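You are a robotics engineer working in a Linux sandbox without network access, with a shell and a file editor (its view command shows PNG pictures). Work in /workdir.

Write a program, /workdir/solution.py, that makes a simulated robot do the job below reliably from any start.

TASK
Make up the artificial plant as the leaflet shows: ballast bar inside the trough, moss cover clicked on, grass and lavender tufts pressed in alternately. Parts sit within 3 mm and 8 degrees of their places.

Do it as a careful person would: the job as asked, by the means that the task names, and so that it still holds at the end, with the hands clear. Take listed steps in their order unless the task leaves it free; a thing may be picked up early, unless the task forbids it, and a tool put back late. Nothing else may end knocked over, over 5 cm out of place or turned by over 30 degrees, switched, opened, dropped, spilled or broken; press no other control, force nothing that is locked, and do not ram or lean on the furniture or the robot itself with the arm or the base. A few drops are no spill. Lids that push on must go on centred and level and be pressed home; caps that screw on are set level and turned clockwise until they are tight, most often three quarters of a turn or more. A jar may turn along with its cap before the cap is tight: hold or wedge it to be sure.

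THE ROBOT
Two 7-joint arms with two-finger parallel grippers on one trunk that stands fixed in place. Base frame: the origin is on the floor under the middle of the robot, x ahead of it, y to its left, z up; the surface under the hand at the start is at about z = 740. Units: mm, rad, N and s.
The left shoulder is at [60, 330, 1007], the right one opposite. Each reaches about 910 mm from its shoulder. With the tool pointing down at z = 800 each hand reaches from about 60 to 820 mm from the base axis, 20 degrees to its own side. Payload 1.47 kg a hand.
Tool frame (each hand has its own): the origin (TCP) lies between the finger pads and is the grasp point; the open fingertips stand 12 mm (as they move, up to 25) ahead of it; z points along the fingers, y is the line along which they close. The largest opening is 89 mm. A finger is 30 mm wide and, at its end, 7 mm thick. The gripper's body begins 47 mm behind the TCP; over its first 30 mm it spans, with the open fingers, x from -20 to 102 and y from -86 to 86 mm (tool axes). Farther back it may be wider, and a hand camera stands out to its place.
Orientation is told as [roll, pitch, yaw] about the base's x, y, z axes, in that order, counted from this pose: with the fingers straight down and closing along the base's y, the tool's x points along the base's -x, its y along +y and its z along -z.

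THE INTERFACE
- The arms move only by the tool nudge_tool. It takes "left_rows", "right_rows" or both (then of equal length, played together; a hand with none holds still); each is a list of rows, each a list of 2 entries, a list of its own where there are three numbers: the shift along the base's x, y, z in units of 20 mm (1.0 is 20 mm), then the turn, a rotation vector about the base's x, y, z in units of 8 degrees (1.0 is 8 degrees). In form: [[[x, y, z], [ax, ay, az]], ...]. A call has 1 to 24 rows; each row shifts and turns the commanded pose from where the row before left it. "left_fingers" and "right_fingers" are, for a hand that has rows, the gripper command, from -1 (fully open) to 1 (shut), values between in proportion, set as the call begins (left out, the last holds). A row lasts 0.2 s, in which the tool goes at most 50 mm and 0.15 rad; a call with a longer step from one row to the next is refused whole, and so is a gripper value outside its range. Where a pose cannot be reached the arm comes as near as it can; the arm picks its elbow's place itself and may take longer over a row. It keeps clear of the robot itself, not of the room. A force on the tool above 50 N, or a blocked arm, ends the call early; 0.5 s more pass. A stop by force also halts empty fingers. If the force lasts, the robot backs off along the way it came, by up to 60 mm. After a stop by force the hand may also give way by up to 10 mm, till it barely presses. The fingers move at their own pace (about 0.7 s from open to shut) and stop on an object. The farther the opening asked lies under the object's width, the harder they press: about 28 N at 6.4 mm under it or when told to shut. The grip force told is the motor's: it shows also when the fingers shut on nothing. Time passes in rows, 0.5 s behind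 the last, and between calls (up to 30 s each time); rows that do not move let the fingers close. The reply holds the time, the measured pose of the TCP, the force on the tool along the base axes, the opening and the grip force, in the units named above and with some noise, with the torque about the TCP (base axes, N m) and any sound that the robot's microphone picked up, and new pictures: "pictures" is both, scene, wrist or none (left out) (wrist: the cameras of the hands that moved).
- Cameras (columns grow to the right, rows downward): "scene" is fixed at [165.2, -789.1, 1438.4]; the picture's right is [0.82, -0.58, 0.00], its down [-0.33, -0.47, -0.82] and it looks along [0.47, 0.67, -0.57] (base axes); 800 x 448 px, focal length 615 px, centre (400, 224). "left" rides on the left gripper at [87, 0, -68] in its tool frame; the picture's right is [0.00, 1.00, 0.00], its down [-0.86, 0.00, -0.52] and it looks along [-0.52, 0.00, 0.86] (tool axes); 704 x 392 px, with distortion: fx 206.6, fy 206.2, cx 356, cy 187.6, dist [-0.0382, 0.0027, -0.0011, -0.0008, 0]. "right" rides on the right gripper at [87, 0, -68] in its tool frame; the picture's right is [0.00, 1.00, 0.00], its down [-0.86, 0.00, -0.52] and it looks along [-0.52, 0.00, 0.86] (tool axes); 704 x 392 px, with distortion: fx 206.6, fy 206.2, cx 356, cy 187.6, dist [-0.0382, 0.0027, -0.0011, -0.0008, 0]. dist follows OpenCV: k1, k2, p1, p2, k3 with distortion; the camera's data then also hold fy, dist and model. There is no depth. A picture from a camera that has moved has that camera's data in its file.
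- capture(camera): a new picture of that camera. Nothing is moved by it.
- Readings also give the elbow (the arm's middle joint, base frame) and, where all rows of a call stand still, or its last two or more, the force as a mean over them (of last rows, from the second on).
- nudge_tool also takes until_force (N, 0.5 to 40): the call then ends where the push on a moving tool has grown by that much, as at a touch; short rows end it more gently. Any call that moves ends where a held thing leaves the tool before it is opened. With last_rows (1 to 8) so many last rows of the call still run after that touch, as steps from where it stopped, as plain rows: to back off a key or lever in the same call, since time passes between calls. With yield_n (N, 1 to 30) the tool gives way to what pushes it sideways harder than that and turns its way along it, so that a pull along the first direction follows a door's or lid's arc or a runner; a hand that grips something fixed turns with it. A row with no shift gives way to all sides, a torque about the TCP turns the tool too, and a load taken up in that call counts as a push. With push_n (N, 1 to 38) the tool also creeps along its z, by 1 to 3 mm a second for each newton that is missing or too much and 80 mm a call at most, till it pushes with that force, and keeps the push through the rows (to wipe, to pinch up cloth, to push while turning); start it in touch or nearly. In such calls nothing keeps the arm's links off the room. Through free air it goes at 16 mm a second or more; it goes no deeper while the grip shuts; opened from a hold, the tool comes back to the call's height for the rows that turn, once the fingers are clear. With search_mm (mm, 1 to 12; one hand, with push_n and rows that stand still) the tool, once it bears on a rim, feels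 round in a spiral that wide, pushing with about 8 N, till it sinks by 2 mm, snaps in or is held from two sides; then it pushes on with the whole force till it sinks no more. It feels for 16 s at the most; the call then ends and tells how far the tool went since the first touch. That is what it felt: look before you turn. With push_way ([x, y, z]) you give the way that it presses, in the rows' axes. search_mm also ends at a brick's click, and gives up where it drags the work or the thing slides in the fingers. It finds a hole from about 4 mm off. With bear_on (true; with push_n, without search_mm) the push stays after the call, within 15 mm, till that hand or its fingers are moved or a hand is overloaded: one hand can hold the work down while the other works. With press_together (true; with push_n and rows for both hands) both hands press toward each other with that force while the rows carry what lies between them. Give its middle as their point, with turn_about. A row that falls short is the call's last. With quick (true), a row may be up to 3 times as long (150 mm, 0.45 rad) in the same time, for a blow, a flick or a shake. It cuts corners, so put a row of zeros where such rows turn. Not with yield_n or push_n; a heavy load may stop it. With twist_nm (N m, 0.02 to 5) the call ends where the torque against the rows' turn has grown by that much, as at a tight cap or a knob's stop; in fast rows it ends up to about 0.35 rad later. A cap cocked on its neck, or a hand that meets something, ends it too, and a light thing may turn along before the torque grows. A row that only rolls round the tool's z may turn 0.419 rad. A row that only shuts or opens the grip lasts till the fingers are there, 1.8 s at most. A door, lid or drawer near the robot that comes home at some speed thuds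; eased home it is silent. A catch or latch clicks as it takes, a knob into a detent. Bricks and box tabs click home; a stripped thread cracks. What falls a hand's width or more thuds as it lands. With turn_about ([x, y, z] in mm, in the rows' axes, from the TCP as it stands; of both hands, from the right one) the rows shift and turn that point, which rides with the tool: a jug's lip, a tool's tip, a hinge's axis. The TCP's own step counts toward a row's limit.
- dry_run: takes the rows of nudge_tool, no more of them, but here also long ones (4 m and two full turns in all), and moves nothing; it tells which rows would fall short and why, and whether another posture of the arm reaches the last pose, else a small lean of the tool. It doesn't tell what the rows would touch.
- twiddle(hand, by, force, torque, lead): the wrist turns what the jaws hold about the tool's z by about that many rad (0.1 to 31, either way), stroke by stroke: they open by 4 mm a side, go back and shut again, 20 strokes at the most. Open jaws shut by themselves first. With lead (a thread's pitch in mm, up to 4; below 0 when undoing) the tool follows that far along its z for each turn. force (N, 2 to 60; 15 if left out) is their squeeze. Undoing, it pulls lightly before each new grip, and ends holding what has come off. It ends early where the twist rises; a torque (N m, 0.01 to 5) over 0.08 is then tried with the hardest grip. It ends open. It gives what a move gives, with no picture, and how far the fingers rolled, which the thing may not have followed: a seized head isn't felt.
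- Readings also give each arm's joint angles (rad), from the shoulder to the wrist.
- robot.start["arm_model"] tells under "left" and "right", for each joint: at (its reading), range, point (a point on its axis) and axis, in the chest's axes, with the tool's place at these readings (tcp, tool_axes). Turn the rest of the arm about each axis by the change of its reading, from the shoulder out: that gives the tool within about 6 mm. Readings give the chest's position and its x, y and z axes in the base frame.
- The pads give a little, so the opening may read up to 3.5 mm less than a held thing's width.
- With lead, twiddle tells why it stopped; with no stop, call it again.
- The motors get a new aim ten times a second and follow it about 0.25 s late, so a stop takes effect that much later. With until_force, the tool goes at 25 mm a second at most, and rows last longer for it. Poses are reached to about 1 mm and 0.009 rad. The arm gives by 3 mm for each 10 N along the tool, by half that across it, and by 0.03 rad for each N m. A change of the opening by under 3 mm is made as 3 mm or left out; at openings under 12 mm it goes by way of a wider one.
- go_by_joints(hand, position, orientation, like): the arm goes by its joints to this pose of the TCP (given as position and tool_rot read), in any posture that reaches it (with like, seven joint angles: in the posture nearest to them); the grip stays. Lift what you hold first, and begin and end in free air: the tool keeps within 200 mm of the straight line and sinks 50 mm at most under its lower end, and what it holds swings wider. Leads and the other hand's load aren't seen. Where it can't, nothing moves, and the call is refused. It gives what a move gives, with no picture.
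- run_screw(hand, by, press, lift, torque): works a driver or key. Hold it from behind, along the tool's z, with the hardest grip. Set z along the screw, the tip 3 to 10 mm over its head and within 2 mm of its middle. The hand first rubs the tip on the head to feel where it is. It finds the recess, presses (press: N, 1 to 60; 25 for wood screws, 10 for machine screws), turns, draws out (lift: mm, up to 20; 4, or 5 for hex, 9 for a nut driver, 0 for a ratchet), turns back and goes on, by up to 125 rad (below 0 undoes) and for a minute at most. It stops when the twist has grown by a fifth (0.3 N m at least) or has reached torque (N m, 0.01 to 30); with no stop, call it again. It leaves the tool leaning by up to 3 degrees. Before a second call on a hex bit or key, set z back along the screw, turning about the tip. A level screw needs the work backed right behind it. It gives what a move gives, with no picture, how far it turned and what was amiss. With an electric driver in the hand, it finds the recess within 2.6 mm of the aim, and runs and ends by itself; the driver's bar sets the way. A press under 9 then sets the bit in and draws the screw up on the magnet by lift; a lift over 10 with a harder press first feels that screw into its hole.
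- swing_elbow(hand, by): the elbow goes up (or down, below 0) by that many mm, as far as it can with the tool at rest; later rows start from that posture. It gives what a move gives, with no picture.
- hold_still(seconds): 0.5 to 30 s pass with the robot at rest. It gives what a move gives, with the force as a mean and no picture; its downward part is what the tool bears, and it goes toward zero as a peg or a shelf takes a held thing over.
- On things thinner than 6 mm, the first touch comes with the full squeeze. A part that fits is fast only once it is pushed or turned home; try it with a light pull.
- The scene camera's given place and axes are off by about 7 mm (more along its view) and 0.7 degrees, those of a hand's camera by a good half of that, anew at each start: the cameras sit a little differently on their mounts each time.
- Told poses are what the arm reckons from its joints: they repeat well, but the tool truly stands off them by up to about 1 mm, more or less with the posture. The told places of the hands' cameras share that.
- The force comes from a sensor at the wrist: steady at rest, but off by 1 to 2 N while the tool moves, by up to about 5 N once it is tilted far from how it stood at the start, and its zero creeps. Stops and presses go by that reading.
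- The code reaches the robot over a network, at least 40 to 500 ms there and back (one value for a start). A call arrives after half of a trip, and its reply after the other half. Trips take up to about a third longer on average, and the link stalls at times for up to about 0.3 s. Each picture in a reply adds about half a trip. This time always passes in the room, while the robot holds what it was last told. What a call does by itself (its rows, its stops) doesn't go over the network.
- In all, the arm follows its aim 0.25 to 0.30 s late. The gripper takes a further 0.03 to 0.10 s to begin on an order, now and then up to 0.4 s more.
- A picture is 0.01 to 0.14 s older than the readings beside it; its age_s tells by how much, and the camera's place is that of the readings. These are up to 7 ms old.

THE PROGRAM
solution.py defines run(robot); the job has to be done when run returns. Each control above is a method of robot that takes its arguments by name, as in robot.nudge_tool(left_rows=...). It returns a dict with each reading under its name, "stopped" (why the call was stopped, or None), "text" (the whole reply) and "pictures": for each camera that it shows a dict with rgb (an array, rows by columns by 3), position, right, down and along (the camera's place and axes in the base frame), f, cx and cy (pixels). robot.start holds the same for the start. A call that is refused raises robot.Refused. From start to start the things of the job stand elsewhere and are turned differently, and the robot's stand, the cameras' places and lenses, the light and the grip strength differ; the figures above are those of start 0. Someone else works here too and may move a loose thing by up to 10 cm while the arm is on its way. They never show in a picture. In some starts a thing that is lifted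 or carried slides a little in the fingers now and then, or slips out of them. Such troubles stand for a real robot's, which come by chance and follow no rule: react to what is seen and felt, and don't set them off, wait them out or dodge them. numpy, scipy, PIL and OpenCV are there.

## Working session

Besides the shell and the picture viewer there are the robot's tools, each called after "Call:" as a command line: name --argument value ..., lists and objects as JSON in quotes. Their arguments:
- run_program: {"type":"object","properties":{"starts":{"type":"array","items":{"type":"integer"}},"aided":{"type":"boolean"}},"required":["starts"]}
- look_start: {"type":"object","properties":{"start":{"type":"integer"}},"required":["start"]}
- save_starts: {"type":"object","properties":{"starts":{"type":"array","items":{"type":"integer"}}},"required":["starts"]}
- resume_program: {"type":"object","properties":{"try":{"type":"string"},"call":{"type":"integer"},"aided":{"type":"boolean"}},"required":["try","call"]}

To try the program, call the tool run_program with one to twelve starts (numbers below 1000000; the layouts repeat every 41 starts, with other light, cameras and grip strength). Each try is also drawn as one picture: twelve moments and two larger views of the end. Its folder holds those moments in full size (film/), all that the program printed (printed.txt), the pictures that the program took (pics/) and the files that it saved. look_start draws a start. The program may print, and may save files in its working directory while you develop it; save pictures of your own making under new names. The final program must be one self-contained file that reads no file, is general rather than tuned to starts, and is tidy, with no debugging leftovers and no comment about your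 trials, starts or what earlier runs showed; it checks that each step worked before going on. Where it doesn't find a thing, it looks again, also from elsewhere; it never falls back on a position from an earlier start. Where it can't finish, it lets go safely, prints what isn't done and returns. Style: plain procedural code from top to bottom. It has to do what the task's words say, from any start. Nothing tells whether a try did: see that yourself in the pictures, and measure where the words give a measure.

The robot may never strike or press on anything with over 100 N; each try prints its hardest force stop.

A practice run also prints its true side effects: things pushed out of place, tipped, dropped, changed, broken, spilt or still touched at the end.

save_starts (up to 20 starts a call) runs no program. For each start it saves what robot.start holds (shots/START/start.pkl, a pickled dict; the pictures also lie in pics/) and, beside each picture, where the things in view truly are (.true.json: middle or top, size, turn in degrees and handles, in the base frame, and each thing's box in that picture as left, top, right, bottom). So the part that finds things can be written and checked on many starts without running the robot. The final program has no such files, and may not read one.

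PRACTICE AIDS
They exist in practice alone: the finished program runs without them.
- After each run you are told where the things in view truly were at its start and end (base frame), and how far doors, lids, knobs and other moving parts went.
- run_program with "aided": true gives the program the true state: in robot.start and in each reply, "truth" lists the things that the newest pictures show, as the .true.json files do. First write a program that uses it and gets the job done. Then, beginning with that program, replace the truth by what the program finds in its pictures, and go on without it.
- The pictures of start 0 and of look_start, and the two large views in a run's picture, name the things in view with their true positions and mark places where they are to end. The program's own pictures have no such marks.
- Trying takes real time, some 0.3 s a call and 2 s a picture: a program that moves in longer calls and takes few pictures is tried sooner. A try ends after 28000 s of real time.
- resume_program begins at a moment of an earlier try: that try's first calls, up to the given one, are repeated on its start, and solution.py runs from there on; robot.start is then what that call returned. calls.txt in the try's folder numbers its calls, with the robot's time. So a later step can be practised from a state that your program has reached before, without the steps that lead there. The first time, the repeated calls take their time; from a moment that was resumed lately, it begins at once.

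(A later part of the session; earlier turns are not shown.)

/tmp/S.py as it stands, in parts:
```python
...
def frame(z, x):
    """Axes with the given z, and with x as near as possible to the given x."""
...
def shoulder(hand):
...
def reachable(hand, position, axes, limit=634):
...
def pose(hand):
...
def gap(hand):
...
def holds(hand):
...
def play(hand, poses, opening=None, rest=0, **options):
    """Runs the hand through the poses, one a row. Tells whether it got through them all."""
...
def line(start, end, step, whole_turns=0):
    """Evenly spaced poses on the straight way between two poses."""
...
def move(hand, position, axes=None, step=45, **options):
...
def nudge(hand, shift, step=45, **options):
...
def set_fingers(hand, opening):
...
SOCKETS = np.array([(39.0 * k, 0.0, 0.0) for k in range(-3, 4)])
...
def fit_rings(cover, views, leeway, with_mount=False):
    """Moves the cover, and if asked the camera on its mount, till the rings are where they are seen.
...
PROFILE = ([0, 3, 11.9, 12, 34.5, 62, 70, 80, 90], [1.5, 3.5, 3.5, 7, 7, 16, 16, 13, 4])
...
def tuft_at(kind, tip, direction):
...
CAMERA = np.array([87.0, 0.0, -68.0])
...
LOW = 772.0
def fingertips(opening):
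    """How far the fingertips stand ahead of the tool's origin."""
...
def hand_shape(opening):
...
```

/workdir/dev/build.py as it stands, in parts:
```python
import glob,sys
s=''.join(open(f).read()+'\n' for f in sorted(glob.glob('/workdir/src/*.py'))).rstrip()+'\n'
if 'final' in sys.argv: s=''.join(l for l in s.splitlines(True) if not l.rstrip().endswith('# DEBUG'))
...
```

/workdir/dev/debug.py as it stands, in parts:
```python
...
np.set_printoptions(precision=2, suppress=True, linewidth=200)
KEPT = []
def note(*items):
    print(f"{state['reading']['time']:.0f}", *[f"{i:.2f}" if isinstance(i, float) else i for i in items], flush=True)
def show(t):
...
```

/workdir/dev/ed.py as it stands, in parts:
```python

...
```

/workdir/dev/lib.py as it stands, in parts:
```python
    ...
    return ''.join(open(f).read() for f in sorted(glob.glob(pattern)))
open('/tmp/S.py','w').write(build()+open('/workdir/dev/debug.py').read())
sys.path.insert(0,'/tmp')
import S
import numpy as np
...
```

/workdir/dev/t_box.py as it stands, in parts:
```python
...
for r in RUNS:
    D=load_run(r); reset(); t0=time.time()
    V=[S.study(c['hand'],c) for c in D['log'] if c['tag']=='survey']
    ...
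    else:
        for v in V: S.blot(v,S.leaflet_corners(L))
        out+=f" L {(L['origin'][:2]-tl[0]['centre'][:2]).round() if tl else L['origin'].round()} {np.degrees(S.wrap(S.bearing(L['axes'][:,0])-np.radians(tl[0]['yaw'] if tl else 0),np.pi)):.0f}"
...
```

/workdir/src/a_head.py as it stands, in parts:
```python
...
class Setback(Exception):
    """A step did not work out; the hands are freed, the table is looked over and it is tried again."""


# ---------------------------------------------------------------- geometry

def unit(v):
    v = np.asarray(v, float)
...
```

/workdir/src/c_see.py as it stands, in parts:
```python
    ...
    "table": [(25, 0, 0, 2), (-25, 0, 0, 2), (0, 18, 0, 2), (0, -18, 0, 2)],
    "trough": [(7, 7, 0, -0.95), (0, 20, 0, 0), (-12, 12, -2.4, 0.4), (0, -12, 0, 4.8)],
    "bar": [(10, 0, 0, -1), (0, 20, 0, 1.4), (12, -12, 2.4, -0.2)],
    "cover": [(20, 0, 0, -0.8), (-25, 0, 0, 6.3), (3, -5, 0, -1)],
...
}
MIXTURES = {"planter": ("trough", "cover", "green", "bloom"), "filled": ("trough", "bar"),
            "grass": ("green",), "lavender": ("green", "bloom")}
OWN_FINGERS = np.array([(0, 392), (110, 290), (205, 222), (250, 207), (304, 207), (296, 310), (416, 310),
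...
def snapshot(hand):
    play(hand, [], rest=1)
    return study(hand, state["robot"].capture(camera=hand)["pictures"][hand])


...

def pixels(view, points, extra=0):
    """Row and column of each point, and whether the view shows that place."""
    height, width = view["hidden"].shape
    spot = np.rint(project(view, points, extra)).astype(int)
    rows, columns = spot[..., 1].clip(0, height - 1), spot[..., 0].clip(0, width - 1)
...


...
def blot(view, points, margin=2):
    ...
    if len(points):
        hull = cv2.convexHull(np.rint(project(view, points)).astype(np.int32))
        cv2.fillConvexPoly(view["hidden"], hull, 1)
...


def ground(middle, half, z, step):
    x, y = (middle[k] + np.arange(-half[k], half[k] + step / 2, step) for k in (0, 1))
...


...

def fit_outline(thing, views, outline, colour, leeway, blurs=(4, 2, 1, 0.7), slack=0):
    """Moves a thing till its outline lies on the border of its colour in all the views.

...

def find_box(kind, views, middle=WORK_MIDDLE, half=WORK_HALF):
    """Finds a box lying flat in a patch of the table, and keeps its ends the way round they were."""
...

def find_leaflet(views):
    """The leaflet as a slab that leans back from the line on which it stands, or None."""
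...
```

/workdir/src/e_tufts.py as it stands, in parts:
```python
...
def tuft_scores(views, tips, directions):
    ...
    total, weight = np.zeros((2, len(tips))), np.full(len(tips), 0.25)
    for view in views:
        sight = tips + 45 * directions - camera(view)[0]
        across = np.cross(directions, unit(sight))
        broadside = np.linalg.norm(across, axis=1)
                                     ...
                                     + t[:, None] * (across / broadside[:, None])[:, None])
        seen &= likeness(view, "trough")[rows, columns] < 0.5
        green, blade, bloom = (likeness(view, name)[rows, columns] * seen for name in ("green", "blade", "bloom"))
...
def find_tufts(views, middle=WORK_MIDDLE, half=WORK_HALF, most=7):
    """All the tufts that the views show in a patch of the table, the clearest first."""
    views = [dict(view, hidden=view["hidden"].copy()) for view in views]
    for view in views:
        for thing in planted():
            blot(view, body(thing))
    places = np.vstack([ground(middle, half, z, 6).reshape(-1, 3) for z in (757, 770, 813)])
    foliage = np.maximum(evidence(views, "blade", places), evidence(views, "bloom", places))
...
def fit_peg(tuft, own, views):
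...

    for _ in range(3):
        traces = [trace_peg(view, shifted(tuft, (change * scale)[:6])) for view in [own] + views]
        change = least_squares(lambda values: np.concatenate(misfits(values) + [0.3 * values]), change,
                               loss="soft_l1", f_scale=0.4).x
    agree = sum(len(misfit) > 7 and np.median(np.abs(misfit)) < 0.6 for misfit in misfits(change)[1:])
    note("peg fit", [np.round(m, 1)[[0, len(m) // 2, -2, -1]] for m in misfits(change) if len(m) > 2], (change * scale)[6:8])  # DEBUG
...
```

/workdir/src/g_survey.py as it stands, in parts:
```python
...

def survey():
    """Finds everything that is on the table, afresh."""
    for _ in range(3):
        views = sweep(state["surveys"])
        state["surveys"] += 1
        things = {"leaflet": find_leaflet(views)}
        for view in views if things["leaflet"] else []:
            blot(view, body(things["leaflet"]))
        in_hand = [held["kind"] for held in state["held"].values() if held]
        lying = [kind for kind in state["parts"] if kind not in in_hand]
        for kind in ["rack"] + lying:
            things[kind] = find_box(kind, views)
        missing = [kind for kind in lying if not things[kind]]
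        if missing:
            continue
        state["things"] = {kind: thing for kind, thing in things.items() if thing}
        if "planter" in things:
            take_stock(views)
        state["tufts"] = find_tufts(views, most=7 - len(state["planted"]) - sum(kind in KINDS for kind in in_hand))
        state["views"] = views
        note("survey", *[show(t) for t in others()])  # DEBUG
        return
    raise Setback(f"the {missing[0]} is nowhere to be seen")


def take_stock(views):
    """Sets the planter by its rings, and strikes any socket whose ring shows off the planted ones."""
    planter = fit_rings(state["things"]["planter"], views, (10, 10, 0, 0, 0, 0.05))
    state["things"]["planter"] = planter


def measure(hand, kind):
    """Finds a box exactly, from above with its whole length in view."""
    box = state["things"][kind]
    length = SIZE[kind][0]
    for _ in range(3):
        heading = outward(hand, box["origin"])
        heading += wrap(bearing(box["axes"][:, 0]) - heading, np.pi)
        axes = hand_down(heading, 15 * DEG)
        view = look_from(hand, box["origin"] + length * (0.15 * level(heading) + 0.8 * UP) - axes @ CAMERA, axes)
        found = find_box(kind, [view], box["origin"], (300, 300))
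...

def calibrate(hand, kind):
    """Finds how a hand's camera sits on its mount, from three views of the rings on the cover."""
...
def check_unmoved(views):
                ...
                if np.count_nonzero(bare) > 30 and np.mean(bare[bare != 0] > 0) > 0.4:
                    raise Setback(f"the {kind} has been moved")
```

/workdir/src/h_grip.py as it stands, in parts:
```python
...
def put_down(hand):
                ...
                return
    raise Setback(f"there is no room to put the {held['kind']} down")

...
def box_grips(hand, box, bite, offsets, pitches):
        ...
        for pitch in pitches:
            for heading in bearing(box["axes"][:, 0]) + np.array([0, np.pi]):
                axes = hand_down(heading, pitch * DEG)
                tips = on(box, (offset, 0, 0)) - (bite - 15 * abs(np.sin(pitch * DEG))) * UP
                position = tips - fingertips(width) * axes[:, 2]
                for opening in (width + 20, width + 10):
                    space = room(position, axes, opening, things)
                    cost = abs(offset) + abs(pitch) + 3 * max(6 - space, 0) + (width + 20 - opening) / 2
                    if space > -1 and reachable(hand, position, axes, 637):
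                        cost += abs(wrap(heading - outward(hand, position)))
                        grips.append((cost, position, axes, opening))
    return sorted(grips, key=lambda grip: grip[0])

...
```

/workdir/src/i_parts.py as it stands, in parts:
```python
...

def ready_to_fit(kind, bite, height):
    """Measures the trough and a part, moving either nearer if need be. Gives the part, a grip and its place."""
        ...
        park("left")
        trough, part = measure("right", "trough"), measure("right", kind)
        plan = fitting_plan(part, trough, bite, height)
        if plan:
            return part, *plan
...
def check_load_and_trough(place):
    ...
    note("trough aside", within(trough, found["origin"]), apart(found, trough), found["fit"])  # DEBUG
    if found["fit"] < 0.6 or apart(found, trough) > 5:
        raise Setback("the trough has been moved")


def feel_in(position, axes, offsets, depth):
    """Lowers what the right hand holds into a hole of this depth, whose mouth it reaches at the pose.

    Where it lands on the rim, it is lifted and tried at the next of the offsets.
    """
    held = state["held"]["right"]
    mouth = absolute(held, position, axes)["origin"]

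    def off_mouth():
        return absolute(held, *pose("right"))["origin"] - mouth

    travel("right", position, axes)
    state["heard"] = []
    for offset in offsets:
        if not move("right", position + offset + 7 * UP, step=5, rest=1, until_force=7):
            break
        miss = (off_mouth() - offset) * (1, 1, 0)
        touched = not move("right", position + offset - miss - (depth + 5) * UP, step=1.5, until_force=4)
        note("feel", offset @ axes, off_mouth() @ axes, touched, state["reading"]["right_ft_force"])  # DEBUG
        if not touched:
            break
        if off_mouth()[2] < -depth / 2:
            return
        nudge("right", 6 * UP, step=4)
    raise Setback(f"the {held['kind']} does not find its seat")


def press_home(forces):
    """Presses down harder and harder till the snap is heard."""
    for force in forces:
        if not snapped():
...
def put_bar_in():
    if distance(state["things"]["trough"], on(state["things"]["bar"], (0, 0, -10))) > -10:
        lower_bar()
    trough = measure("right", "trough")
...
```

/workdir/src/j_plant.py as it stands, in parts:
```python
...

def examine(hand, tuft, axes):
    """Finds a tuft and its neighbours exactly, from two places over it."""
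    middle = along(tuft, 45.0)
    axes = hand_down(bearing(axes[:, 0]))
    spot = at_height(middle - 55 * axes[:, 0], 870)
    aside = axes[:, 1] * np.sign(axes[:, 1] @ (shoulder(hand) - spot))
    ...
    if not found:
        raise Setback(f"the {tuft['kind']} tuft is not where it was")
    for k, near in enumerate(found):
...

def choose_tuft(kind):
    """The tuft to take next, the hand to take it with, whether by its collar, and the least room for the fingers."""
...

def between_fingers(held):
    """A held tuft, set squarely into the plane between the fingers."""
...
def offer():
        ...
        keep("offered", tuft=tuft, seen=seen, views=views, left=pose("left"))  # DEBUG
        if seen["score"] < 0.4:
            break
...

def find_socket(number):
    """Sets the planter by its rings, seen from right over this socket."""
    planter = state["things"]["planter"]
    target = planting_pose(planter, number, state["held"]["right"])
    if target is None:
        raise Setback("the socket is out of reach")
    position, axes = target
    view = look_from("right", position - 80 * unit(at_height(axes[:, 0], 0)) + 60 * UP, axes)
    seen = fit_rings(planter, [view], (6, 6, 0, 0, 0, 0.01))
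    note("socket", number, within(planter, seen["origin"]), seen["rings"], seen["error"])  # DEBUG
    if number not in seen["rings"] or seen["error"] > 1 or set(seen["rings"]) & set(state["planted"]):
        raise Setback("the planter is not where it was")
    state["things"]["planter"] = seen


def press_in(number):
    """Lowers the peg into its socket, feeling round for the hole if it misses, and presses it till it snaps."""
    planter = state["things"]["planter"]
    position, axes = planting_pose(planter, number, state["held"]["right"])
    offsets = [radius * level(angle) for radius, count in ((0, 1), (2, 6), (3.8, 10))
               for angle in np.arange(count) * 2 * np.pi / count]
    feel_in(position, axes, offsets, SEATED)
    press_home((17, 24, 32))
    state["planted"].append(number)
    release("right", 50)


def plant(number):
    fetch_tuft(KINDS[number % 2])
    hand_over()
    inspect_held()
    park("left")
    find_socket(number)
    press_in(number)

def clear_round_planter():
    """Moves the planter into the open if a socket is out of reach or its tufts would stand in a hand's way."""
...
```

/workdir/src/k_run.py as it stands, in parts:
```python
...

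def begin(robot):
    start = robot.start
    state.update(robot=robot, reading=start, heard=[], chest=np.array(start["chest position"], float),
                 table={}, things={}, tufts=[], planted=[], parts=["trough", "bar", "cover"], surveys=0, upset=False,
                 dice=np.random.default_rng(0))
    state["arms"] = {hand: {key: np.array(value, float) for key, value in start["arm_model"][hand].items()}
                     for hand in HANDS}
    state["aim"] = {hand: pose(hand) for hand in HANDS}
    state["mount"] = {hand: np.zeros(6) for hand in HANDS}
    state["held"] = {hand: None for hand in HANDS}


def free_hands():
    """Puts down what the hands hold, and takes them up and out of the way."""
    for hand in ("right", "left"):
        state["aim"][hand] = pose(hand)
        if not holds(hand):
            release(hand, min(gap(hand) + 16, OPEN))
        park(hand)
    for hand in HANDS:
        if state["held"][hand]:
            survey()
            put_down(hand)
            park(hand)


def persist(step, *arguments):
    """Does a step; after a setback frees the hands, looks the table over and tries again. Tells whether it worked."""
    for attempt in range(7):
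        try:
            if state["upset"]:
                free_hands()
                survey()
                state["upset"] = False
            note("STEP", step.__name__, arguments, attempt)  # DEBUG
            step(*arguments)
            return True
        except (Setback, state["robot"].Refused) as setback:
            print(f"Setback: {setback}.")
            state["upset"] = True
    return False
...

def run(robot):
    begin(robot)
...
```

```bash
cd /workdir; python3 - <<'EOF'
import sys; sys.path.insert(0,'dev')
from ed import *
sub('a_head.py','''tried again."""
''','''tried again."""


class Mismatch(Setback):
    """The table is not as it was last seen, so it is looked over before anything is put down."""
''')
# ---- colours
sub('c_see.py','''    "trough": [(7, 7, 0, -0.95), (0, 20, 0, 0), (-12, 12, -2.4, 0.4), (0, -12, 0, 4.8)],
''','''    "slate": [(7, 7, 0, -0.95), (0, 20, 0, 0), (-12, 12, -2.4, 0.4), (0, -12, 0, 4.8)],
    "shade": [(0, 0, -3, -3.15), (0, 12, 0, 1), (0, -12, 0, 4.8)],
''')
sub('c_see.py','''MIXTURES = {"planter": ("trough", "cover", "green", "bloom"), "filled": ("trough", "bar"),
            "grass": ("green",), "lavender": ("green", "bloom")}''',
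'''MIXTURES = {"trough": ("slate", "shade"), "filled": ("slate", "bar"), "planter": ("trough", "cover", "lavender"),
            "grass": ("green",), "lavender": ("green", "bloom")}''')
sub('e_tufts.py','likeness(view, "trough")','likeness(view, "slate")')
sub('c_see.py','''    play(hand, [], rest=1)
    return study''','''    play(hand, [], rest=1)
    state["aim"][hand] = pose(hand)
    return study''')
sub('c_see.py','''def ground(middle''','''def without(views, things, margin=2):
    """Copies of the views in which these things count as hidden."""
    views = [dict(view, hidden=view["hidden"].copy()) for view in views]
    for view, thing in itertools.product(views, things):
        blot(view, body(thing), margin)
    return views


def ground(middle''')
sub('e_tufts.py','''    views = [dict(view, hidden=view["hidden"].copy()) for view in views]
    for view in views:
        for thing in planted():
            blot(view, body(thing))
''','''    views = without(views, planted())
''')
sub('e_tufts.py','''        for view in views:
            blot(view, body(tuft), 0)
''','''        views = without(views, [tuft], 0)
''')
between('c_see.py','def find_box(','def find_leaflet','''def askew(box):
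    """Tells whether a box lies on something else than the table."""
    return np.abs(body(box)[:, 2].max() - TOP[box["kind"]]) > 7


def find_box(kind, views, middle=WORK_MIDDLE, half=WORK_HALF):
    """Finds a box in a patch of the table, and keeps its ends the way round they were.

    The bar and the cover may have fallen, so they are also looked for on top of other things.
    """
    before, loose, found = state["things"].get(kind), kind in ("bar", "cover"), []
    for lift in (0, 20, 45) if loose else (0,):
        for box in spot_boxes(kind, views, middle, half, TOP[kind] + lift):
            if before and box["axes"][:, 0] @ before["axes"][:, 0] < 0:
                box["axes"] = box["axes"] @ turn(np.pi * UP)
            if not lift:
                clear = without(views, planted(planter=box)) if kind == "planter" else views
                found.append(fit_outline(box, clear, box_outline, kind, (10, 10, 0, 0, 0, 0.1)))
                note("box", show(found[-1]), found[-1]["fit"])  # DEBUG
                if found[-1]["fit"] > 0.9:
                    return found[-1]
            if loose:
                box = fit_outline(box, views, box_outline, kind, (10, 10, 15, 0.1, 0.15, 0.1), (6, 4, 2, 1, 0.7))
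                note("box askew", lift, show(box), box["axes"][:, 2], box["fit"])  # DEBUG
                if askew(box) and body(box)[:, 2].min() > TABLE - 8:
                    found.append(dict(box, fit=box["fit"] - 0.1))
    return max([box for box in found if box["fit"] > 0.45], key=lambda box: box["fit"], default=None)


''')
sub('e_tufts.py','np.median(np.abs(misfit)) < 0.6','np.median(np.abs(misfit)) < 1.5')
# ---- survey
between('g_survey.py','def survey():','def calibrate(','''def survey():
    """Finds everything that is on the table, afresh. The bar may be out of sight in the trough."""
    for _ in range(3):
        views = sweep(state["surveys"])
        state["surveys"] += 1
        things = {"leaflet": find_leaflet(views)}
        views = without(views, [things["leaflet"]] if things["leaflet"] else [])
        carried = [held["kind"] for held in state["held"].values() if held]
        lying, raised = [kind for kind in state["parts"] if kind not in carried], []
        for kind in lying + ["rack"]:
            things[kind] = find_box(kind, without(views, raised)) or (state["things"].get(kind) if raised else None)
            if kind in ("bar", "cover") and things[kind] and askew(things[kind]):
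                raised.append(things[kind])
        missing = [kind for kind in lying if not things[kind] and kind != "bar"]
        if missing:
            continue
        if "planter" in things:
            things["planter"] = fit_rings(things["planter"], views, (10, 10, 0, 0, 0, 0.05))
        state["things"] = {kind: thing for kind, thing in things.items() if thing}
        state["tufts"] = find_tufts(views, most=7 - len(state["planted"]) - sum(kind in KINDS for kind in carried))
        state["views"] = views
        note("survey", *[show(t) for t in others()])  # DEBUG
        return
    raise Mismatch(f"the {missing[0]} is nowhere to be seen")


def look_over(hand, box, aside=0):
    """A view from above with a box's whole length in it."""
    heading = outward(hand, box["origin"])
    heading += wrap(bearing(box["axes"][:, 0]) - heading, np.pi)
    axes = hand_down(heading, 15 * DEG)
    eye = box["origin"] + SIZE[box["kind"]][0] * (0.15 * level(heading) + 0.8 * UP)
    eye += aside * axes[:, 1] * np.sign(axes[:, 1] @ (shoulder(hand) - eye))
    return look_from(hand, eye - axes @ CAMERA, axes)


def measure(hand, kind):
    """Finds a box exactly; one that lies askew takes a second view."""
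    box = state["things"][kind]
    for _ in range(3):
        views = [look_over(hand, box, aside) for aside in ((110, 0) if askew(box) else (0,))]
        found = find_box(kind, views, box["origin"], (300, 300))
        if found is None:
            break
        if kind in ("cover", "planter"):
            found = fit_rings(found, views, (4, 4, 0, 0, 0, 0.03))
        state["things"][kind] = found
        note("measure", hand, show(found), found["fit"], apart(found, box), found.get("rings"), found.get("error"))  # DEBUG
        if apart(found, box) < 20 and askew(found) <= askew(box):
            return found
        box = found
    raise Mismatch(f"the {kind} is not where it was")


''')
sub('g_survey.py','raise Setback(f"the {kind} has been moved")','raise Mismatch(f"the {kind} has been moved")')
# ---- grips
sub('h_grip.py','''            for heading in bearing(box["axes"][:, 0]) + np.array([0, np.pi]):
                axes = hand_down(heading, pitch * DEG)
                tips = on(box, (offset, 0, 0)) - (bite - 15 * abs(np.sin(pitch * DEG))) * UP
                position = tips - fingertips(width) * axes[:, 2]
                for opening in (width + 20, width + 10):
                    space = room(position, axes, opening, things)
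                    cost = abs(offset) + abs(pitch) + 3 * max(6 - space, 0) + (width + 20 - opening) / 2
                    if space > -1 and reachable(hand, position, axes, 637):
                        cost += abs(wrap(heading - outward(hand, position)))
                        grips.append((cost, position, axes, opening))
''','''            for heading in (0, np.pi):
                axes = box["axes"] @ hand_down(heading, pitch * DEG)
                tips = on(box, (offset, 0, 15 * abs(np.sin(pitch * DEG)) - bite))
                position = tips - fingertips(width) * axes[:, 2]
                for opening in (width + 20, width + 10):
                    space = room(position, axes, opening, things)
                    cost = abs(offset) + abs(pitch) + 3 * max(6 - space, 0) + (width + 20 - opening) / 2
                    if space > -1 and reachable(hand, position, axes, 637):
                        cost += abs(wrap(bearing(axes[:, 0]) - outward(hand, position)))
                        grips.append((cost, position, axes, opening))
''')
sub('h_grip.py','raise Setback(f"there is no room to put','raise Mismatch(f"there is no room to put')
sub('i_parts.py','''    if found["fit"] < 0.6 or apart(found, trough) > 5:
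        raise Setback("the trough has been moved")''','''    if found["fit"] < 0.4 or apart(found, trough) > 5:
        raise Mismatch("the trough has been moved")''')
between('i_parts.py','def feel_in(','def press_home','''def feel_in(position, axes, offsets, depth):
    """Lowers what the right hand holds into a hole of this depth, whose mouth it should reach at the pose.

    Where it may have landed on the hole's bevel, a light and yielding push lets it slide in. Where it stays
    on the rim, it is lifted and tried at the next of the offsets. Gives how far off the hole really was.
    """
    travel("right", position, axes)
    state["heard"], touches, height = [], [], position[2] + 7
    for offset in offsets:
        over = at_height(position + offset, height), axes
        if not move("right", *over, step=5, rest=1, until_force=7):
            break
        state["aim"]["right"] = pose("right")
        if play("right", [over] + line(over, (position + offset - (depth + 5) * UP, axes), 1.5), until_force=4):
            break
        touches.append(pose("right")[0][2])
        rim = max(touches + [position[2]])
        note("feel", offset @ axes, (pose("right")[0] - position) @ axes)  # DEBUG
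        if touches[-1] > rim - 0.55 * depth and (len(touches) == 1 or touches[-1] < max(touches) - 1.2):
            play("right", [], rest=7, push_n=9, yield_n=1, push_way=[0, 0, -1])
            state["aim"]["right"] = pose("right")
            note("  pushed", (pose("right")[0] - position) @ axes)  # DEBUG
        if pose("right")[0][2] < rim - 0.55 * depth:
            return at_height(pose("right")[0] - position, 0)
        height = rim + 6
        move("right", at_height(pose("right")[0], height), step=4)
    raise Setback(f"the {state['held']['right']['kind']} does not find its seat")


''')
sub('i_parts.py','''    for _ in range(3):
        things = state["things"]
''','''    for _ in range(3):
        lay_flat()
        things = state["things"]
''')
sub('i_parts.py','''def ready_to_fit(''','''def lay_flat():
    """Sets the bar or the cover down on the bare table if it has come to lie on something else."""
    for kind in ("cover", "bar"):
        if kind in state["things"] and askew(state["things"][kind]):
            shift_box(kind)


def ready_to_fit(''')
sub('i_parts.py','''        trough, part = measure("right", "trough"), measure("right", kind)
        plan = fitting_plan(part, trough, bite, height)
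''','''        trough, part = measure("right", "trough"), measure("right", kind)
        plan = not askew(part) and fitting_plan(part, trough, bite, height)
''')
sub('i_parts.py','''    if distance(state["things"]["trough"], on(state["things"]["bar"], (0, 0, -10))) > -10:
        lower_bar()''','''    bar = state["things"].get("bar")
    if bar and distance(state["things"]["trough"], on(bar, (0, 0, -10))) > -4:
        lower_bar()''')
# ---- tufts
between('j_plant.py','def choose_tuft(','def between_fingers','''def sweep_plan(tuft):
    """The hand and its first and last pose for pushing a tuft along the table into the open, or None."""
    middle, points = along(tuft, 55.0), on(tuft, [(s, 0, 0) for s in (5, 30, 55, 80)])
    things = [thing for thing in others(tuft) if distance(thing, middle) < 260]
    firm = [thing for thing in things if thing["kind"] not in KINDS or top(thing) > LOW + 4]
    floor, shape, options = max(middle[2] - 14, TABLE) + 3, hand_shape(0), []
    for heading in np.arange(0, 360, 10) * DEG:
        way, across = level(heading), level(heading + np.pi / 2)
        spaces = [clearance(points + run * way, firm) for run in (0, 20, 70)]
        if min(spaces) < min(spaces[0] - 2, 20) or (middle + 70 * way)[0] < 300:
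            continue
        back = 30 + np.max((middle - points) @ way)
        for slant, pitch, aside in itertools.product((-115, -90, -65, 65, 90, 115), (0, -25, 25), (0, -8, 8)):
            axes = hand_down(heading + slant * DEG, pitch * DEG)
            spot = at_height(middle + aside * across - fingertips(0) * axes[:, 2], floor - (shape @ axes[2]).min())
            ploughed = np.cos(slant * DEG) * np.sin(slant * DEG) * across
            cost = 0.1 * abs(pitch) + 0.2 * abs(aside) - min(clearance(points + 70 * way - 50 * ploughed, things), 60)
            options.append((cost + state["dice"].uniform(0, 6), spot - back * way, spot + 55 * way, axes))
    for _, first, last, axes in sorted(options, key=lambda option: option[0]):
        path = np.vstack([place + shape @ axes.T for place in np.linspace(first, last, 6)] + [first + 60 * UP + shape @ axes.T])
        if room(first, axes, 0, things) > 2 and clearance(path, firm) > 2:
            for hand in sorted(HANDS, key=lambda hand: -SIDE[hand] * middle[1]):
                if reachable(hand, first, axes, 636) and reachable(hand, last, axes, 636):
                    return hand, first, last, axes
    return None


def sweep_out(tuft):
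    """Pushes a tuft that no hand can take into the open with the shut fingertips."""
    plan = sweep_plan(tuft)
    if plan is None:
        raise Setback(f"neither hand can get at the {tuft['kind']} tuft")
    hand, first, last, axes = plan
    note("sweep", show(tuft), hand, first, last, axes[:, 0], axes[:, 2])  # DEBUG
    park(OTHER[hand])
    set_fingers(hand, 0)
    if lower(hand, first, axes, 4, 0) < 4:
        move(hand, last, step=5, until_force=6)
    release(hand, 0)
    survey()


def choose_tuft(kind):
    """The tuft to take next, the hand to take it with and whether by its collar; None if there is no grip on any."""
    for by_collar in (True, False):
        options = [(grip[0] + 20 * (tuft["score"] < 0.25), tuft, hand)
                   for tuft in state["tufts"] if tuft["kind"] == kind and (by_collar or not tuft.get("moved"))
                   for hand in (["left"] if by_collar else HANDS)
                   for grip in [tuft_grip(hand, tuft, by_collar)] if grip]
        if options:
            return *min(options, key=lambda option: option[0])[1:], by_collar
    return None


def fetch_tuft(kind):
    """Takes a tuft of this kind by its collar with the left hand, first laying it out in the open if need be."""
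    examined = None, None
    for _ in range(8):
        tufts = [tuft for tuft in state["tufts"] if tuft["kind"] == kind]
        if not tufts:
            raise Mismatch(f"no {kind} tuft is to be seen")
        choice = choose_tuft(kind)
        if choice is None:
            tuft = max(tufts, key=lambda tuft: tuft["score"] + state["dice"].uniform(0, 0.2))
            hand = "left" if tuft["origin"][1] > 0 else "right"
            if tuft is examined[0]:
                sweep_out(tuft)
            else:
                examined = examine(hand, tuft, outward(hand, tuft["origin"])), hand
            continue
        tuft, hand, by_collar = choice
        grip = tuft_grip(hand, tuft, by_collar)
        note("chosen", show(tuft), hand, by_collar, grip[0], grip[3])  # DEBUG
        if tuft is not examined[0] or hand != examined[1]:
            tuft = examine(hand, tuft, bearing(grip[2][:, 0]))
            examined, grip = (tuft, hand), tuft_grip(hand, tuft, by_collar)
            if not grip or tuft["kind"] != kind:
                continue
        grasp(hand, tuft, *grip[1:], (10, 23) if by_collar else (24, 36))
        state["held"][hand] = between_fingers(state["held"][hand])
        nudge(hand, 25 * UP, step=8)
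        if by_collar:
            return
        put_down(hand)
        state["tufts"][-1].update(score=1.0, moved=True)
    raise Setback(f"no {kind} tuft could be taken by its collar")


''')
sub('j_plant.py','''def examine(hand, tuft, axes):
    """Finds a tuft and its neighbours exactly, from two places over it."""
    middle = along(tuft, 45.0)
    axes = hand_down(bearing(axes[:, 0]))
''','''def examine(hand, tuft, heading):
    """Finds a tuft and its neighbours exactly, from two places over it."""
    park(OTHER[hand])
    middle, axes = along(tuft, 45.0), hand_down(heading)
''')
sub('j_plant.py','''raise Setback(f"the {tuft['kind']} tuft is not where it was")''','''raise Mismatch(f"the {tuft['kind']} tuft is not where it was")''')
sub('j_plant.py','seen["score"] < 0.4','seen["score"] < 0.15')
between('j_plant.py','def find_socket(','def plant(','''def find_socket(number):
    """Sets the planter by its rings, seen from right over this socket or from a little to either side."""
    planter = state["things"]["planter"]
    target = planting_pose(planter, number, state["held"]["right"])
    if target is None:
        raise Setback("the socket is out of reach")
    axes = hand_down(bearing(target[1][:, 0]))
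    for shift in ((7, 0, -194), (7, 22, -194), (7, -22, -194)):
        view = look_from("right", on(planter, SOCKETS[number]) + axes @ (shift - CAMERA), axes)
        seen = fit_rings(planter, [view], (6, 6, 0, 0, 0, 0.01))
        note("socket", number, within(planter, seen["origin"]), seen["rings"], seen["error"])  # DEBUG
        if number in seen["rings"] and seen["error"] < 1 and not set(seen["rings"]) & set(state["planted"]):
            state["things"]["planter"] = seen
            return
    raise Mismatch("the planter is not where it was")


def press_in(number):
    """Lowers the peg into its socket, feeling round for the hole if it misses, and presses it till it snaps.

    The aim is corrected by how far off the holes were for the tufts before.
    """
    position, axes = planting_pose(state["things"]["planter"], number, state["held"]["right"])
    usual = axes @ np.sum(state["misses"], axis=0) / (len(state["misses"]) - 0.7)
    offsets = [at_height(usual, 0) + radius * level(angle) for radius, count in ((0, 1), (2.6, 6), (5, 10))
               for angle in np.arange(count) * 2 * np.pi / count]
    state["misses"].append(feel_in(position, axes, offsets, SEATED) @ axes)
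    press_home((17, 24, 32))
    state["planted"].append(number)
    release("right", 50)


''')
sub('j_plant.py','''def clear_round_planter():''','''def check_planted():
    """Looks at the row from above, and counts a socket as empty again if no tuft of its kind stands over it."""
    park("left")
    planter = state["things"]["planter"]
    views = [look_over("right", planter, aside) for aside in (110, 0)]
    for number in list(state["planted"]):
        head = on(planter, SOCKETS[number] + lattice([(-6, 6), (-6, 6), (45, 60)], 4))
        shown = evidence(views, "bloom" if number % 2 else "blade", head).mean()
        note("check", number, shown)  # DEBUG
        if shown < -0.6:
            state["planted"].remove(number)


def clear_round_planter():''')
between('k_run.py','def begin(','def run(','''def begin(robot):
    start = robot.start
    state.update(robot=robot, reading=start, heard=[], chest=np.array(start["chest position"], float),
                 table={}, things={}, tufts=[], planted=[], parts=["bar", "cover", "trough"], surveys=0,
                 setback=None, misses=[np.zeros(3)], dice=np.random.default_rng(0))
    state["arms"] = {hand: {key: np.array(value, float) for key, value in start["arm_model"][hand].items()}
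                     for hand in HANDS}
    state["aim"] = {hand: pose(hand) for hand in HANDS}
    state["mount"] = {hand: np.zeros(6) for hand in HANDS}
    state["held"] = {hand: None for hand in HANDS}


def free_hands():
    """Puts down what the hands hold, and takes them up and out of the way."""
    for hand in ("right", "left"):
        state["aim"][hand] = pose(hand)
        if not holds(hand):
            release(hand, min(gap(hand) + 16, OPEN))
            park(hand)
    for hand in HANDS:
        if state["held"][hand]:
            if isinstance(state["setback"], Mismatch):
                park(hand)
                survey()
            put_down(hand)
            park(hand)


def persist(step, *arguments):
    """Does a step; after a setback frees the hands, looks the table over and tries again. Tells whether it worked."""
    for attempt in range(7):
        try:
            if state["setback"]:
                free_hands()
                survey()
                state["setback"] = None
            note("STEP", step.__name__, arguments, attempt)  # DEBUG
            step(*arguments)
            return True
        except (Setback, state["robot"].Refused) as setback:
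            print(f"Setback: {setback}.")
            note("Setback:", setback)  # DEBUG
            state["setback"] = setback
    return False


def empty_sockets():
    return [number for number in (0, 2, 4, 6, 1, 3, 5) if number not in state["planted"]]


def assemble():
    """Goes through the leaflet's steps. Gives what is left undone."""
    if not (persist(survey) and persist(calibrate, "right", "cover") and persist(put_bar_in)):
        return "the bar, the cover and the tufts"
    if not persist(click_cover_on):
        return "the cover and the tufts"
    persist(clear_round_planter)
    if not (persist(calibrate, "left", "planter") and persist(survey)):
        return "the tufts"
    for _ in range(2):
        for number in empty_sockets():
            persist(plant, number)
        persist(check_planted)
        if not empty_sockets():
            break
    return ", ".join(f"the {KINDS[number % 2]} tuft of socket {number + 1}" for number in empty_sockets())


''')
sub('k_run.py','''    state["upset"] = False
''','''    state["setback"] = None
''')
s=open('dev/debug.py').read()
s=s.replace('''for i in items], flush=True)''','''for i in items], file=NOTES, flush=True)''').replace('KEPT = []','KEPT = []\nNOTES = open("notes.txt", "w")')
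open('dev/debug.py','w').write(s)
EOF
sed -i 's#^import S$#import os; cwd=os.getcwd(); os.chdir("/tmp"); import S; os.chdir(cwd); S.NOTES=sys.stdout#' dev/lib.py
python3 dev/build.py; sed -i 's/        for v in V: S.blot(v,S.leaflet_corners(L))/        V=S.without(V,[L])/; s/reset(); t0/reset(); S.state.update(things={},planted=[],reading={"time":0}); S.NOTES=open("\/dev\/null","w"); t0/' dev/t_box.py; python3 dev/t_box.py
```

```text
1832 lines
014_start43 L [-28.  -4.] 0 | trough [1.8 4.6] -0.5 1.00 | bar [ 1.2 -4.4] -0.8 0.91 | cover [0.7 1.9] 0.0 1.00 | rack [-0.2 -0. ] -0.1 0.95 2.1
014_start47 L [-30.   4.] 0 | trough [0.9 2.7] 0.1 0.93 | bar [1.3 3.4] 0.7 0.99 | cover [3.2 3.8] 0.6 0.91 | rack [4.2 0.7] -0.3 0.79 2.2
015_start41 L [-24.   2.] 0 | trough [ 3.8 -7.7] 0.5 0.64 | bar [5.  3.8] 3.0 0.90 | cover [3.1 1.7] 0.6 0.84 | rack [1.9 3.1] 0.4 0.96 5.1
015_start42 L [-21.  -2.] 1 | trough [ 9.6 -9. ] 0.9 0.60 | bar [-1.7 -1.7] 0.0 0.81 | cover [13.1 -4.6] 0.3 0.73 | rack [-3.1 -3.8] 0.1 0.67 4.6
015_start44 L [-21.  -4.] 0 | trough [-0.3  5.8] -0.7 0.57 | bar [-5.4  3.4] -0.3 0.80 | cover [ 6.7 -9.3] 0.6 0.82 | rack [292.6 375.3] 89.6 0.76 5.1
015_start45 L [-29.  -7.] 0 | trough [ 0.4 -7.5] -0.9 0.73 | bar [ 0.3 -8.8] -0.4 0.99 | cover [ 1.4 -6.9] -0.6 0.78 | rack [  6.1 -11.9] -0.5 0.52 3.0
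015_start46 L [-22.  -5.] -1 | trough [4.4 1.8] 0.4 0.91 | bar [ 3.6 -1.3] 0.4 1.00 | cover [3.9 1.8] -0.6 0.84 | rack [4.4 1.8] -0.2 0.98 3.0
015_start49 L [-33.  -2.] 2 | trough [-1.1 -3.2] -0.3 0.87 | bar [-2. -4.] -0.4 0.99 | cover [-0.2 -4.2] -0.1 0.99 | rack [ 0.7 -2.5] -0.2 0.99 2.1
015_start53 L [-24.   2.] 0 | trough [-0.4  0.4] 1.8 0.83 | bar [-0.3  1. ] 0.4 0.96 | cover [-0.4  2.6] -0.5 0.89 | rack [1.9 6.1] -0.1 0.87 3.0
015_start54 L [-27.  10.] 0 | trough [ 1.4 11.3] 0.3 0.78 | bar [3.1 9.4] 0.1 0.89 | cover [1.1 9.9] 0.1 0.72 | rack [-0.9 -0.8] -0.1 0.66 5.2
015_start55 L [-22.   0.] 0 | trough [ 3.7 -1.5] -0.5 0.79 | bar [3.5 4.2] -0.3 0.97 | cover [3.5 5.5] -0.3 0.84 | rack [3.3 1.3] 0.4 0.67 3.3
015_start56 L [-25.  -5.] 0 | trough [ 1.9 -4.2] 0.3 0.84 | bar [ 2.8 -4. ] 1.1 0.93 | cover [ 4.1 -3.5] -0.2 0.91 | rack [ 1.5 -3.4] -0.1 0.85 2.2
015_start57 L [-27.  -4.] 0 | trough [ 1.6 -1.8] 1.8 0.88 | bar [-1.4  3.3] -0.6 0.99 | cover [0.9 4.6] -0.5 0.88 | rack [2.7 5.2] -0.4 0.81 3.1
015_start59 L [-28.  -4.] 0 | trough [-2.  1.] 0.6 0.97 | bar [1.7 3. ] 0.8 0.99 | cover [-1.4  3.5] -0.5 0.99 | rack [-2.3  2.5] 0.5 0.90 2.1
```

```bash
cd /workdir; grep -n "slack" src/*.py | cut -c1-120; python3 - <<'EOF'
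import sys; sys.path.insert(0,'dev')
from ed import *
between('c_see.py','def fit_outline(','def askew','''def fit_box(box, views, colour, leeway, blurs=(4, 2, 1, 0.7)):
    """Moves a box till its outline lies on the border of its colour in all the views.

    leeway tells how far it may be off along and about its own axes. The result carries the share
    of its outline that was found, as "fit".
    """
    leeway = np.array(leeway, float)
    free, change = leeway > 0, np.zeros(6)
    for blur in blurs:
        now, edges, shown, found = shifted(box, change), [], 0, 0
        for view in views:
            eye = camera(view)[0]
            local, outward = box_outline(now, eye)
            pixel = np.linalg.norm(on(now, local) - eye, axis=1)[:, None] / view["lens"][0]
            doubt = 0 if state["mount"][view["hand"]].any() else 3
            reach = outward * (pixel * (1.5 + blur) + doubt)
            inner, outer = (pixels(view, on(now, local + side * reach)) for side in (-1, 1))
            image, seen = likeness(view, colour), inner[2] & outer[2]
            clear = seen & (image[inner[:2]] > 0) & (image[outer[:2]] < 0)
            shown, found = shown + seen.sum(), found + clear.sum()
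            edges.append((view, cv2.GaussianBlur(image, (0, 0), blur), local[clear if blur < 2 else seen]))

        def misfit(values):
            change[free] = values * leeway[free]
            moved = shifted(box, change)
            return np.concatenate([sample(image, project(view, on(moved, local))) for view, image, local in edges]
                                  + [0.5 * values])

        misfit(least_squares(misfit, change[free] / leeway[free], loss="soft_l1", f_scale=0.4, max_nfev=25).x)
    return dict(shifted(box, change), fit=found / max(shown, 40))


''')
import re,glob
for f in glob.glob('src/*.py'):
    s=open(f).read(); t=re.sub(r'fit_outline\((.*), box_outline, ',r'fit_box(\1, ',s)
    if t!=s: open(f,'w').write(t)
between('c_see.py','    before, loose, found =','def find_leaflet','''    before, loose, found = state["things"].get(kind), kind in ("bar", "cover"), [(0.45, None)]
    for lift in (0, 20, 45) if loose else (0,):
        for rank, box in enumerate(spot_boxes(kind, views, middle, half, TOP[kind] + lift)):
            if before and box["axes"][:, 0] @ before["axes"][:, 0] < 0:
                box["axes"] = box["axes"] @ turn(np.pi * UP)
            if not lift:
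                clear = without(views, planted(planter=box)) if kind == "planter" else views
                flat = fit_box(box, clear, kind, (10, 10, 0, 0, 0, 0.1))
                note("box", show(flat), flat["fit"])  # DEBUG
                if flat["fit"] > (0.9 if loose else 0.55):
                    return flat
                found.append((flat["fit"] - 0.1 * rank, flat))
            if loose:
                free = fit_box(box, views, kind, (10, 10, 15, 0.1, 0.15, 0.1), (6, 4, 2, 1, 0.7))
                note("box askew", lift, show(free), free["axes"][:, 2], free["fit"])  # DEBUG
                if askew(free) and body(free)[:, 2].min() > TABLE - 8:
                    found.append((free["fit"] - 0.1 * rank - 0.12, free))
    return max(found, key=lambda option: option[0])[1]


''')
sub('c_see.py','''def pixels(view, points, extra=0):''','''def pixels(view, points):''')
sub('c_see.py','np.rint(project(view, points, extra))','np.rint(project(view, points))')
EOF
grep -n "fit_outline" src/*.py; python3 dev/build.py; python3 dev/t_box.py | cut -c1-200
```

```text
src/c_see.py:210:def fit_outline(thing, views, outline, colour, leeway, blurs=(4, 2, 1, 0.7), slack=0):
src/c_see.py:213:    leeway tells how far it may be off along and about its own axes, slack how far the camera may
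src/c_see.py:216:    leeway = np.r_[leeway, slack, slack, 0, 0, 0, 0]
1834 lines
014_start43 L [-28.  -4.] 0 | trough [1.7 4.6] -0.6 1.00 | bar [ 0.9 -4.3] -0.9 1.00 | cover [0.7 1.9] 0.0 1.00 | rack [-0.6 -0.1] 0.1 0.97 2.2
014_start47 L [-30.   4.] 0 | trough [-2.3  1.4] -0.2 0.98 | bar [1.3 3.4] 0.8 1.00 | cover [3.1 3.8] 0.6 0.99 | rack [4.2 1.2] -0.3 0.85 2.2
015_start41 L [-24.   2.] 0 | trough [ 3.9 -7.7] 0.4 0.68 | bar [9.  3.3] 0.7 0.91 | cover [3.2 1.7] 0.6 0.96 | rack [1.9 3.1] 0.5 1.00 3.1
015_start42 L [-21.  -2.] 1 | trough [ 9.5 -8.6] 1.0 0.74 | bar [-1.7 -1.7] 0.0 0.81 | cover [13.1 -4.6] 0.3 0.85 | rack [-3.1 -3.8] 0.1 0.78 4.6
015_start44 L [-21.  -4.] 0 | trough [-0.2  5.7] -0.7 0.79 | bar [-1.   0.1] 0.2 0.94 | cover [ 6.7 -9.3] 0.5 0.83 | rack [6.6 0.7] 0.2 0.82 3.1
015_start45 L [-29.  -7.] 0 | trough [ 2.9 -7.3] -0.7 0.95 | bar [ 0.5 -9. ] -0.2 0.99 | cover [ 1.4 -6.9] -0.6 0.98 | rack [  6.1 -11.8] -0.5 0.52 2.3
015_start46 L [-22.  -5.] -1 | trough [4.4 1.8] 0.4 0.99 | bar [ 3.5 -1.3] 0.5 1.00 | cover [3.9 1.8] -0.6 0.97 | rack [4.4 1.9] -0.2 0.98 2.1
015_start49 L [-33.  -2.] 2 | trough [-1.1 -3.1] -0.3 0.97 | bar [-2.  -3.9] -0.5 1.00 | cover [-0.2 -4.3] -0.2 0.99 | rack [ 0.7 -2.4] -0.3 0.99 2.0
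015_start53 L [-24.   2.] 0 | trough [-0.3  0.6] 1.8 0.97 | bar [-0.2  0.9] 0.3 0.97 | cover [-0.4  2.6] -0.5 0.95 | rack [2.1 5.7] -0.3 0.98 2.0
015_start54 L [-27.  10.] 0 | trough [ 1.4 11.2] 0.3 0.80 | bar [3.1 9.4] 0.0 0.91 | cover [2. 8.] -0.0 0.81 | rack [-0.6 -0.8] -0.0 0.82 3.2
015_start55 L [-22.   0.] 0 | trough [3.1 3.2] 2.0 0.93 | bar [3.5 4.1] -0.3 0.98 | cover [3.6 5.5] -0.3 0.92 | rack [3.3 1.3] 0.3 0.89 2.0
015_start56 L [-25.  -5.] 0 | trough [ 1.8 -4.1] 0.4 0.98 | bar [ 2.9 -4.1] 1.1 0.96 | cover [ 4.1 -3.5] -0.2 0.95 | rack [ 1.5 -3.2] -0.0 0.88 2.1
015_start57 L [-27.  -4.] 0 | trough [ 1.  -0.8] 1.3 0.99 | bar [-1.5  3.2] -0.5 1.00 | cover [0.9 4.6] -0.5 0.99 | rack [2.6 5.3] -0.4 0.98 2.0
015_start59 L [-28.  -4.] 0 | trough [-2.1  0.9] 0.6 0.99 | bar [1.7 3. ] 0.8 1.00 | cover [-1.4  3.5] -0.5 0.99 | rack [-2.2  2.4] 0.6 0.92 2.1
```

```bash
cd /workdir; cat dev/truth.py; cat > dev/t_sweep.py <<'EOF'
import sys,time,pickle; sys.path.insert(0,'/workdir/dev')
from lib import *; from truth import *
class R: pass
r=R(); r.start=pickle.load(open('/workdir/shots/0/start.pkl','rb')); S.begin(r)
rng=np.random.default_rng(1); D=S.DEG
n=ok=grip=0; T=0
for trial in range(60):
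    P={'kind':'planter','origin':np.array([rng.uniform(450,600),rng.uniform(-300,0),799.5]),'axes':S.frame(S.UP,S.level(rng.uniform(0,6.28)))}
    S.state['things']={'planter':P}; S.state['planted']=[0,2,4,6,1,3][:rng.integers(0,7)]
    h=rng.uniform(0,6.28) if trial%2 else S.bearing(P['axes'][:,0])+rng.normal(0,0.15)+np.pi*rng.integers(2)
    d=S.frame(S.UP,S.level(h))@S.turn([0,-S.LYING_SLOPE,0])[:,0]; side=rng.choice([-1,1]); x=rng.uniform(-140,140)
    for y in np.arange(30,140,1.):
        t=S.tuft_at('grass',S.at_height(S.on(P,(x,side*y,0)),753)-45*d,d)
        s=np.array(S.PROFILE[0],float)
        if (S.distance(P,S.along(t,s))-S.PROFILE[1]).min()>0: break
    t['score']=1; S.state['tufts']=[t]; n+=1
    if S.choose_tuft('grass'): grip+=1; continue
    t0=time.time(); plan=S.sweep_plan(t); T=max(T,time.time()-t0)
    rel=lambda v: np.round(S.wrap(S.bearing(v)-S.bearing(P['axes'][:,0]))/D*side)
    if plan: ok+=1
    if trial<30 or not plan: print(trial,len(S.state['planted']),'x',round(x),'tuft h',rel(d),'->',plan and (plan[0],'way',rel(plan[2]-plan[1]),'cam',rel(plan[3][:,0]),'pitch',round(np.arcsin(plan[3][2,0])/D)))
print(n,'grip',grip,'sweep',ok,'time',T)
EOF
python3 dev/t_sweep.py
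```

```text
import json,pickle,numpy as np
def things(s):
    T={}
    for c in ['scene','left','right']:
        for t in json.load(open(f'/workdir/shots/{s}/pics/000_{c}.true.json'))['things']:
            T[(t['name'],tuple(t['centre']))]=t
    return list(T.values())
0 5 x 92 tuft h -172.0 -> ('right', 'way', np.float64(8.0), 'cam', np.float64(123.0), 'pitch', -25)
2 3 x -83 tuft h -0.0 -> ('right', 'way', np.float64(173.0), 'cam', np.float64(58.0), 'pitch', -25)
4 5 x 35 tuft h -2.0 -> ('right', 'way', np.float64(-0.0), 'cam', np.float64(115.0), 'pitch', -25)
6 3 x 95 tuft h -174.0 -> ('left', 'way', np.float64(7.0), 'cam', np.float64(122.0), 'pitch', -25)
7 0 x 51 tuft h -24.0 -> ('left', 'way', np.float64(1.0), 'cam', np.float64(116.0), 'pitch', -25)
8 2 x 101 tuft h -8.0 -> ('right', 'way', np.float64(169.0), 'cam', np.float64(54.0), 'pitch', -25)
10 4 x 130 tuft h -178.0 -> ('right', 'way', np.float64(163.0), 'cam', np.float64(48.0), 'pitch', -25)
12 3 x 75 tuft h -176.0 -> ('right', 'way', np.float64(8.0), 'cam', np.float64(123.0), 'pitch', -25)
14 1 x -67 tuft h 178.0 -> ('right', 'way', np.float64(4.0), 'cam', np.float64(119.0), 'pitch', -25)
16 0 x -85 tuft h -170.0 -> ('right', 'way', np.float64(-177.0), 'cam', np.float64(68.0), 'pitch', -25)
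18 1 x -12 tuft h -6.0 -> ('right', 'way', np.float64(5.0), 'cam', np.float64(120.0), 'pitch', -25)
20 1 x 132 tuft h -4.0 -> ('left', 'way', np.float64(138.0), 'cam', np.float64(48.0), 'pitch', 0)
22 6 x 2 tuft h -13.0 -> ('right', 'way', np.float64(6.0), 'cam', np.float64(121.0), 'pitch', -25)
23 5 x 130 tuft h 137.0 -> ('right', 'way', np.float64(3.0), 'cam', np.float64(118.0), 'pitch', -25)
24 5 x -30 tuft h 18.0 -> ('right', 'way', np.float64(5.0), 'cam', np.float64(120.0), 'pitch', -25)
28 5 x -81 tuft h -10.0 -> ('right', 'way', np.float64(170.0), 'cam', np.float64(55.0), 'pitch', -25)
30 1 x -133 tuft h 167.0 -> None
38 5 x -67 tuft h 174.0 -> None
43 3 x -117 tuft h 29.0 -> None
58 5 x 37 tuft h -9.0 -> None
60 grip 24 sweep 32 time 1.5328609943389893
```

```bash
cd /workdir; grep -E "calibrate (left|right) " runs/020_start0/printed.txt | cut -c1-120; cat > dev/x_sweep.py <<'EOF'

def run(robot):
    begin(robot)
    state["parts"] = ["planter"]
    planter = {"kind": "planter", "origin": np.array([537., -279, 799.5]), "axes": frame(UP, level(-30 * DEG))}
    state["things"]["planter"] = planter
    p0, axes = pose("right")
    nudge("right", 30 * UP)
    axes = planter["axes"] @ hand_down(0.0, 35 * DEG)
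    move("right", on(planter, (-60, 52, 80)), axes)
    move("right", on(planter, (-60, 52, 32)), axes, step=3, until_force=3)
    set_fingers("right", 50); nudge("right", 120 * UP)
    for _ in range(2):
        t = true_tuft("right"); note(t)
        c = within(planter, np.array(t[1]))
        axes = planter["axes"] @ hand_down(0.0)
        move("right", on(planter, (c[0], c[1] + 50, 80)), axes, opening=0)
        move("right", on(planter, (c[0], c[1] + 50, -30)), axes)
        move("right", on(planter, (c[0], 66, -30)), axes, step=3, until_force=4)
        nudge("right", 150 * UP)
    t = true_tuft("right"); note(t, within(planter, np.array(t[1])))
    set_fingers("right", OPEN)
    state["mount"] = {"right": np.array(MR), "left": np.array(ML)}
    survey()
    state["tufts"] = [min(state["tufts"], key=lambda k: np.linalg.norm(along(k, 45.) - t[1]))]
    global find_tufts
    ft = find_tufts
    find_tufts = lambda *a, **k: [u for u in ft(*a, **k) if np.linalg.norm(along(u, 45.) - t[1]) < 170 and u["kind"] == "grass"]
    persist(plant, 0)
EOF
```

```text
44 calibrate right [-0.5   3.73  4.34 -0.    0.    0.  ] 19 0.10 <cover [ 575.4 -227.5  757. ] h-0.8>
232 calibrate left [ 1.3   1.89  1.9  -0.    0.01 -0.  ] 18 0.09 <planter [ 538.5 -280.3  799.5] h-30.1>
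```

```bash
cd /workdir; python3 - <<'EOF'
s=open('dev/x_sweep.py').read()
s=s.replace('''    state["mount"] = {"right": np.array(MR), "left": np.array(ML)}
    survey()
''','''    survey(); calibrate("right", "planter"); calibrate("left", "planter"); survey()
''').replace("    global find_tufts\n","").replace("def run(robot):\n","def run(robot):\n    global find_tufts\n")
open('dev/x_sweep.py','w').write(s)
EOF
python3 dev/build.py dev/x_sweep.py
```

```text
1862 lines
```

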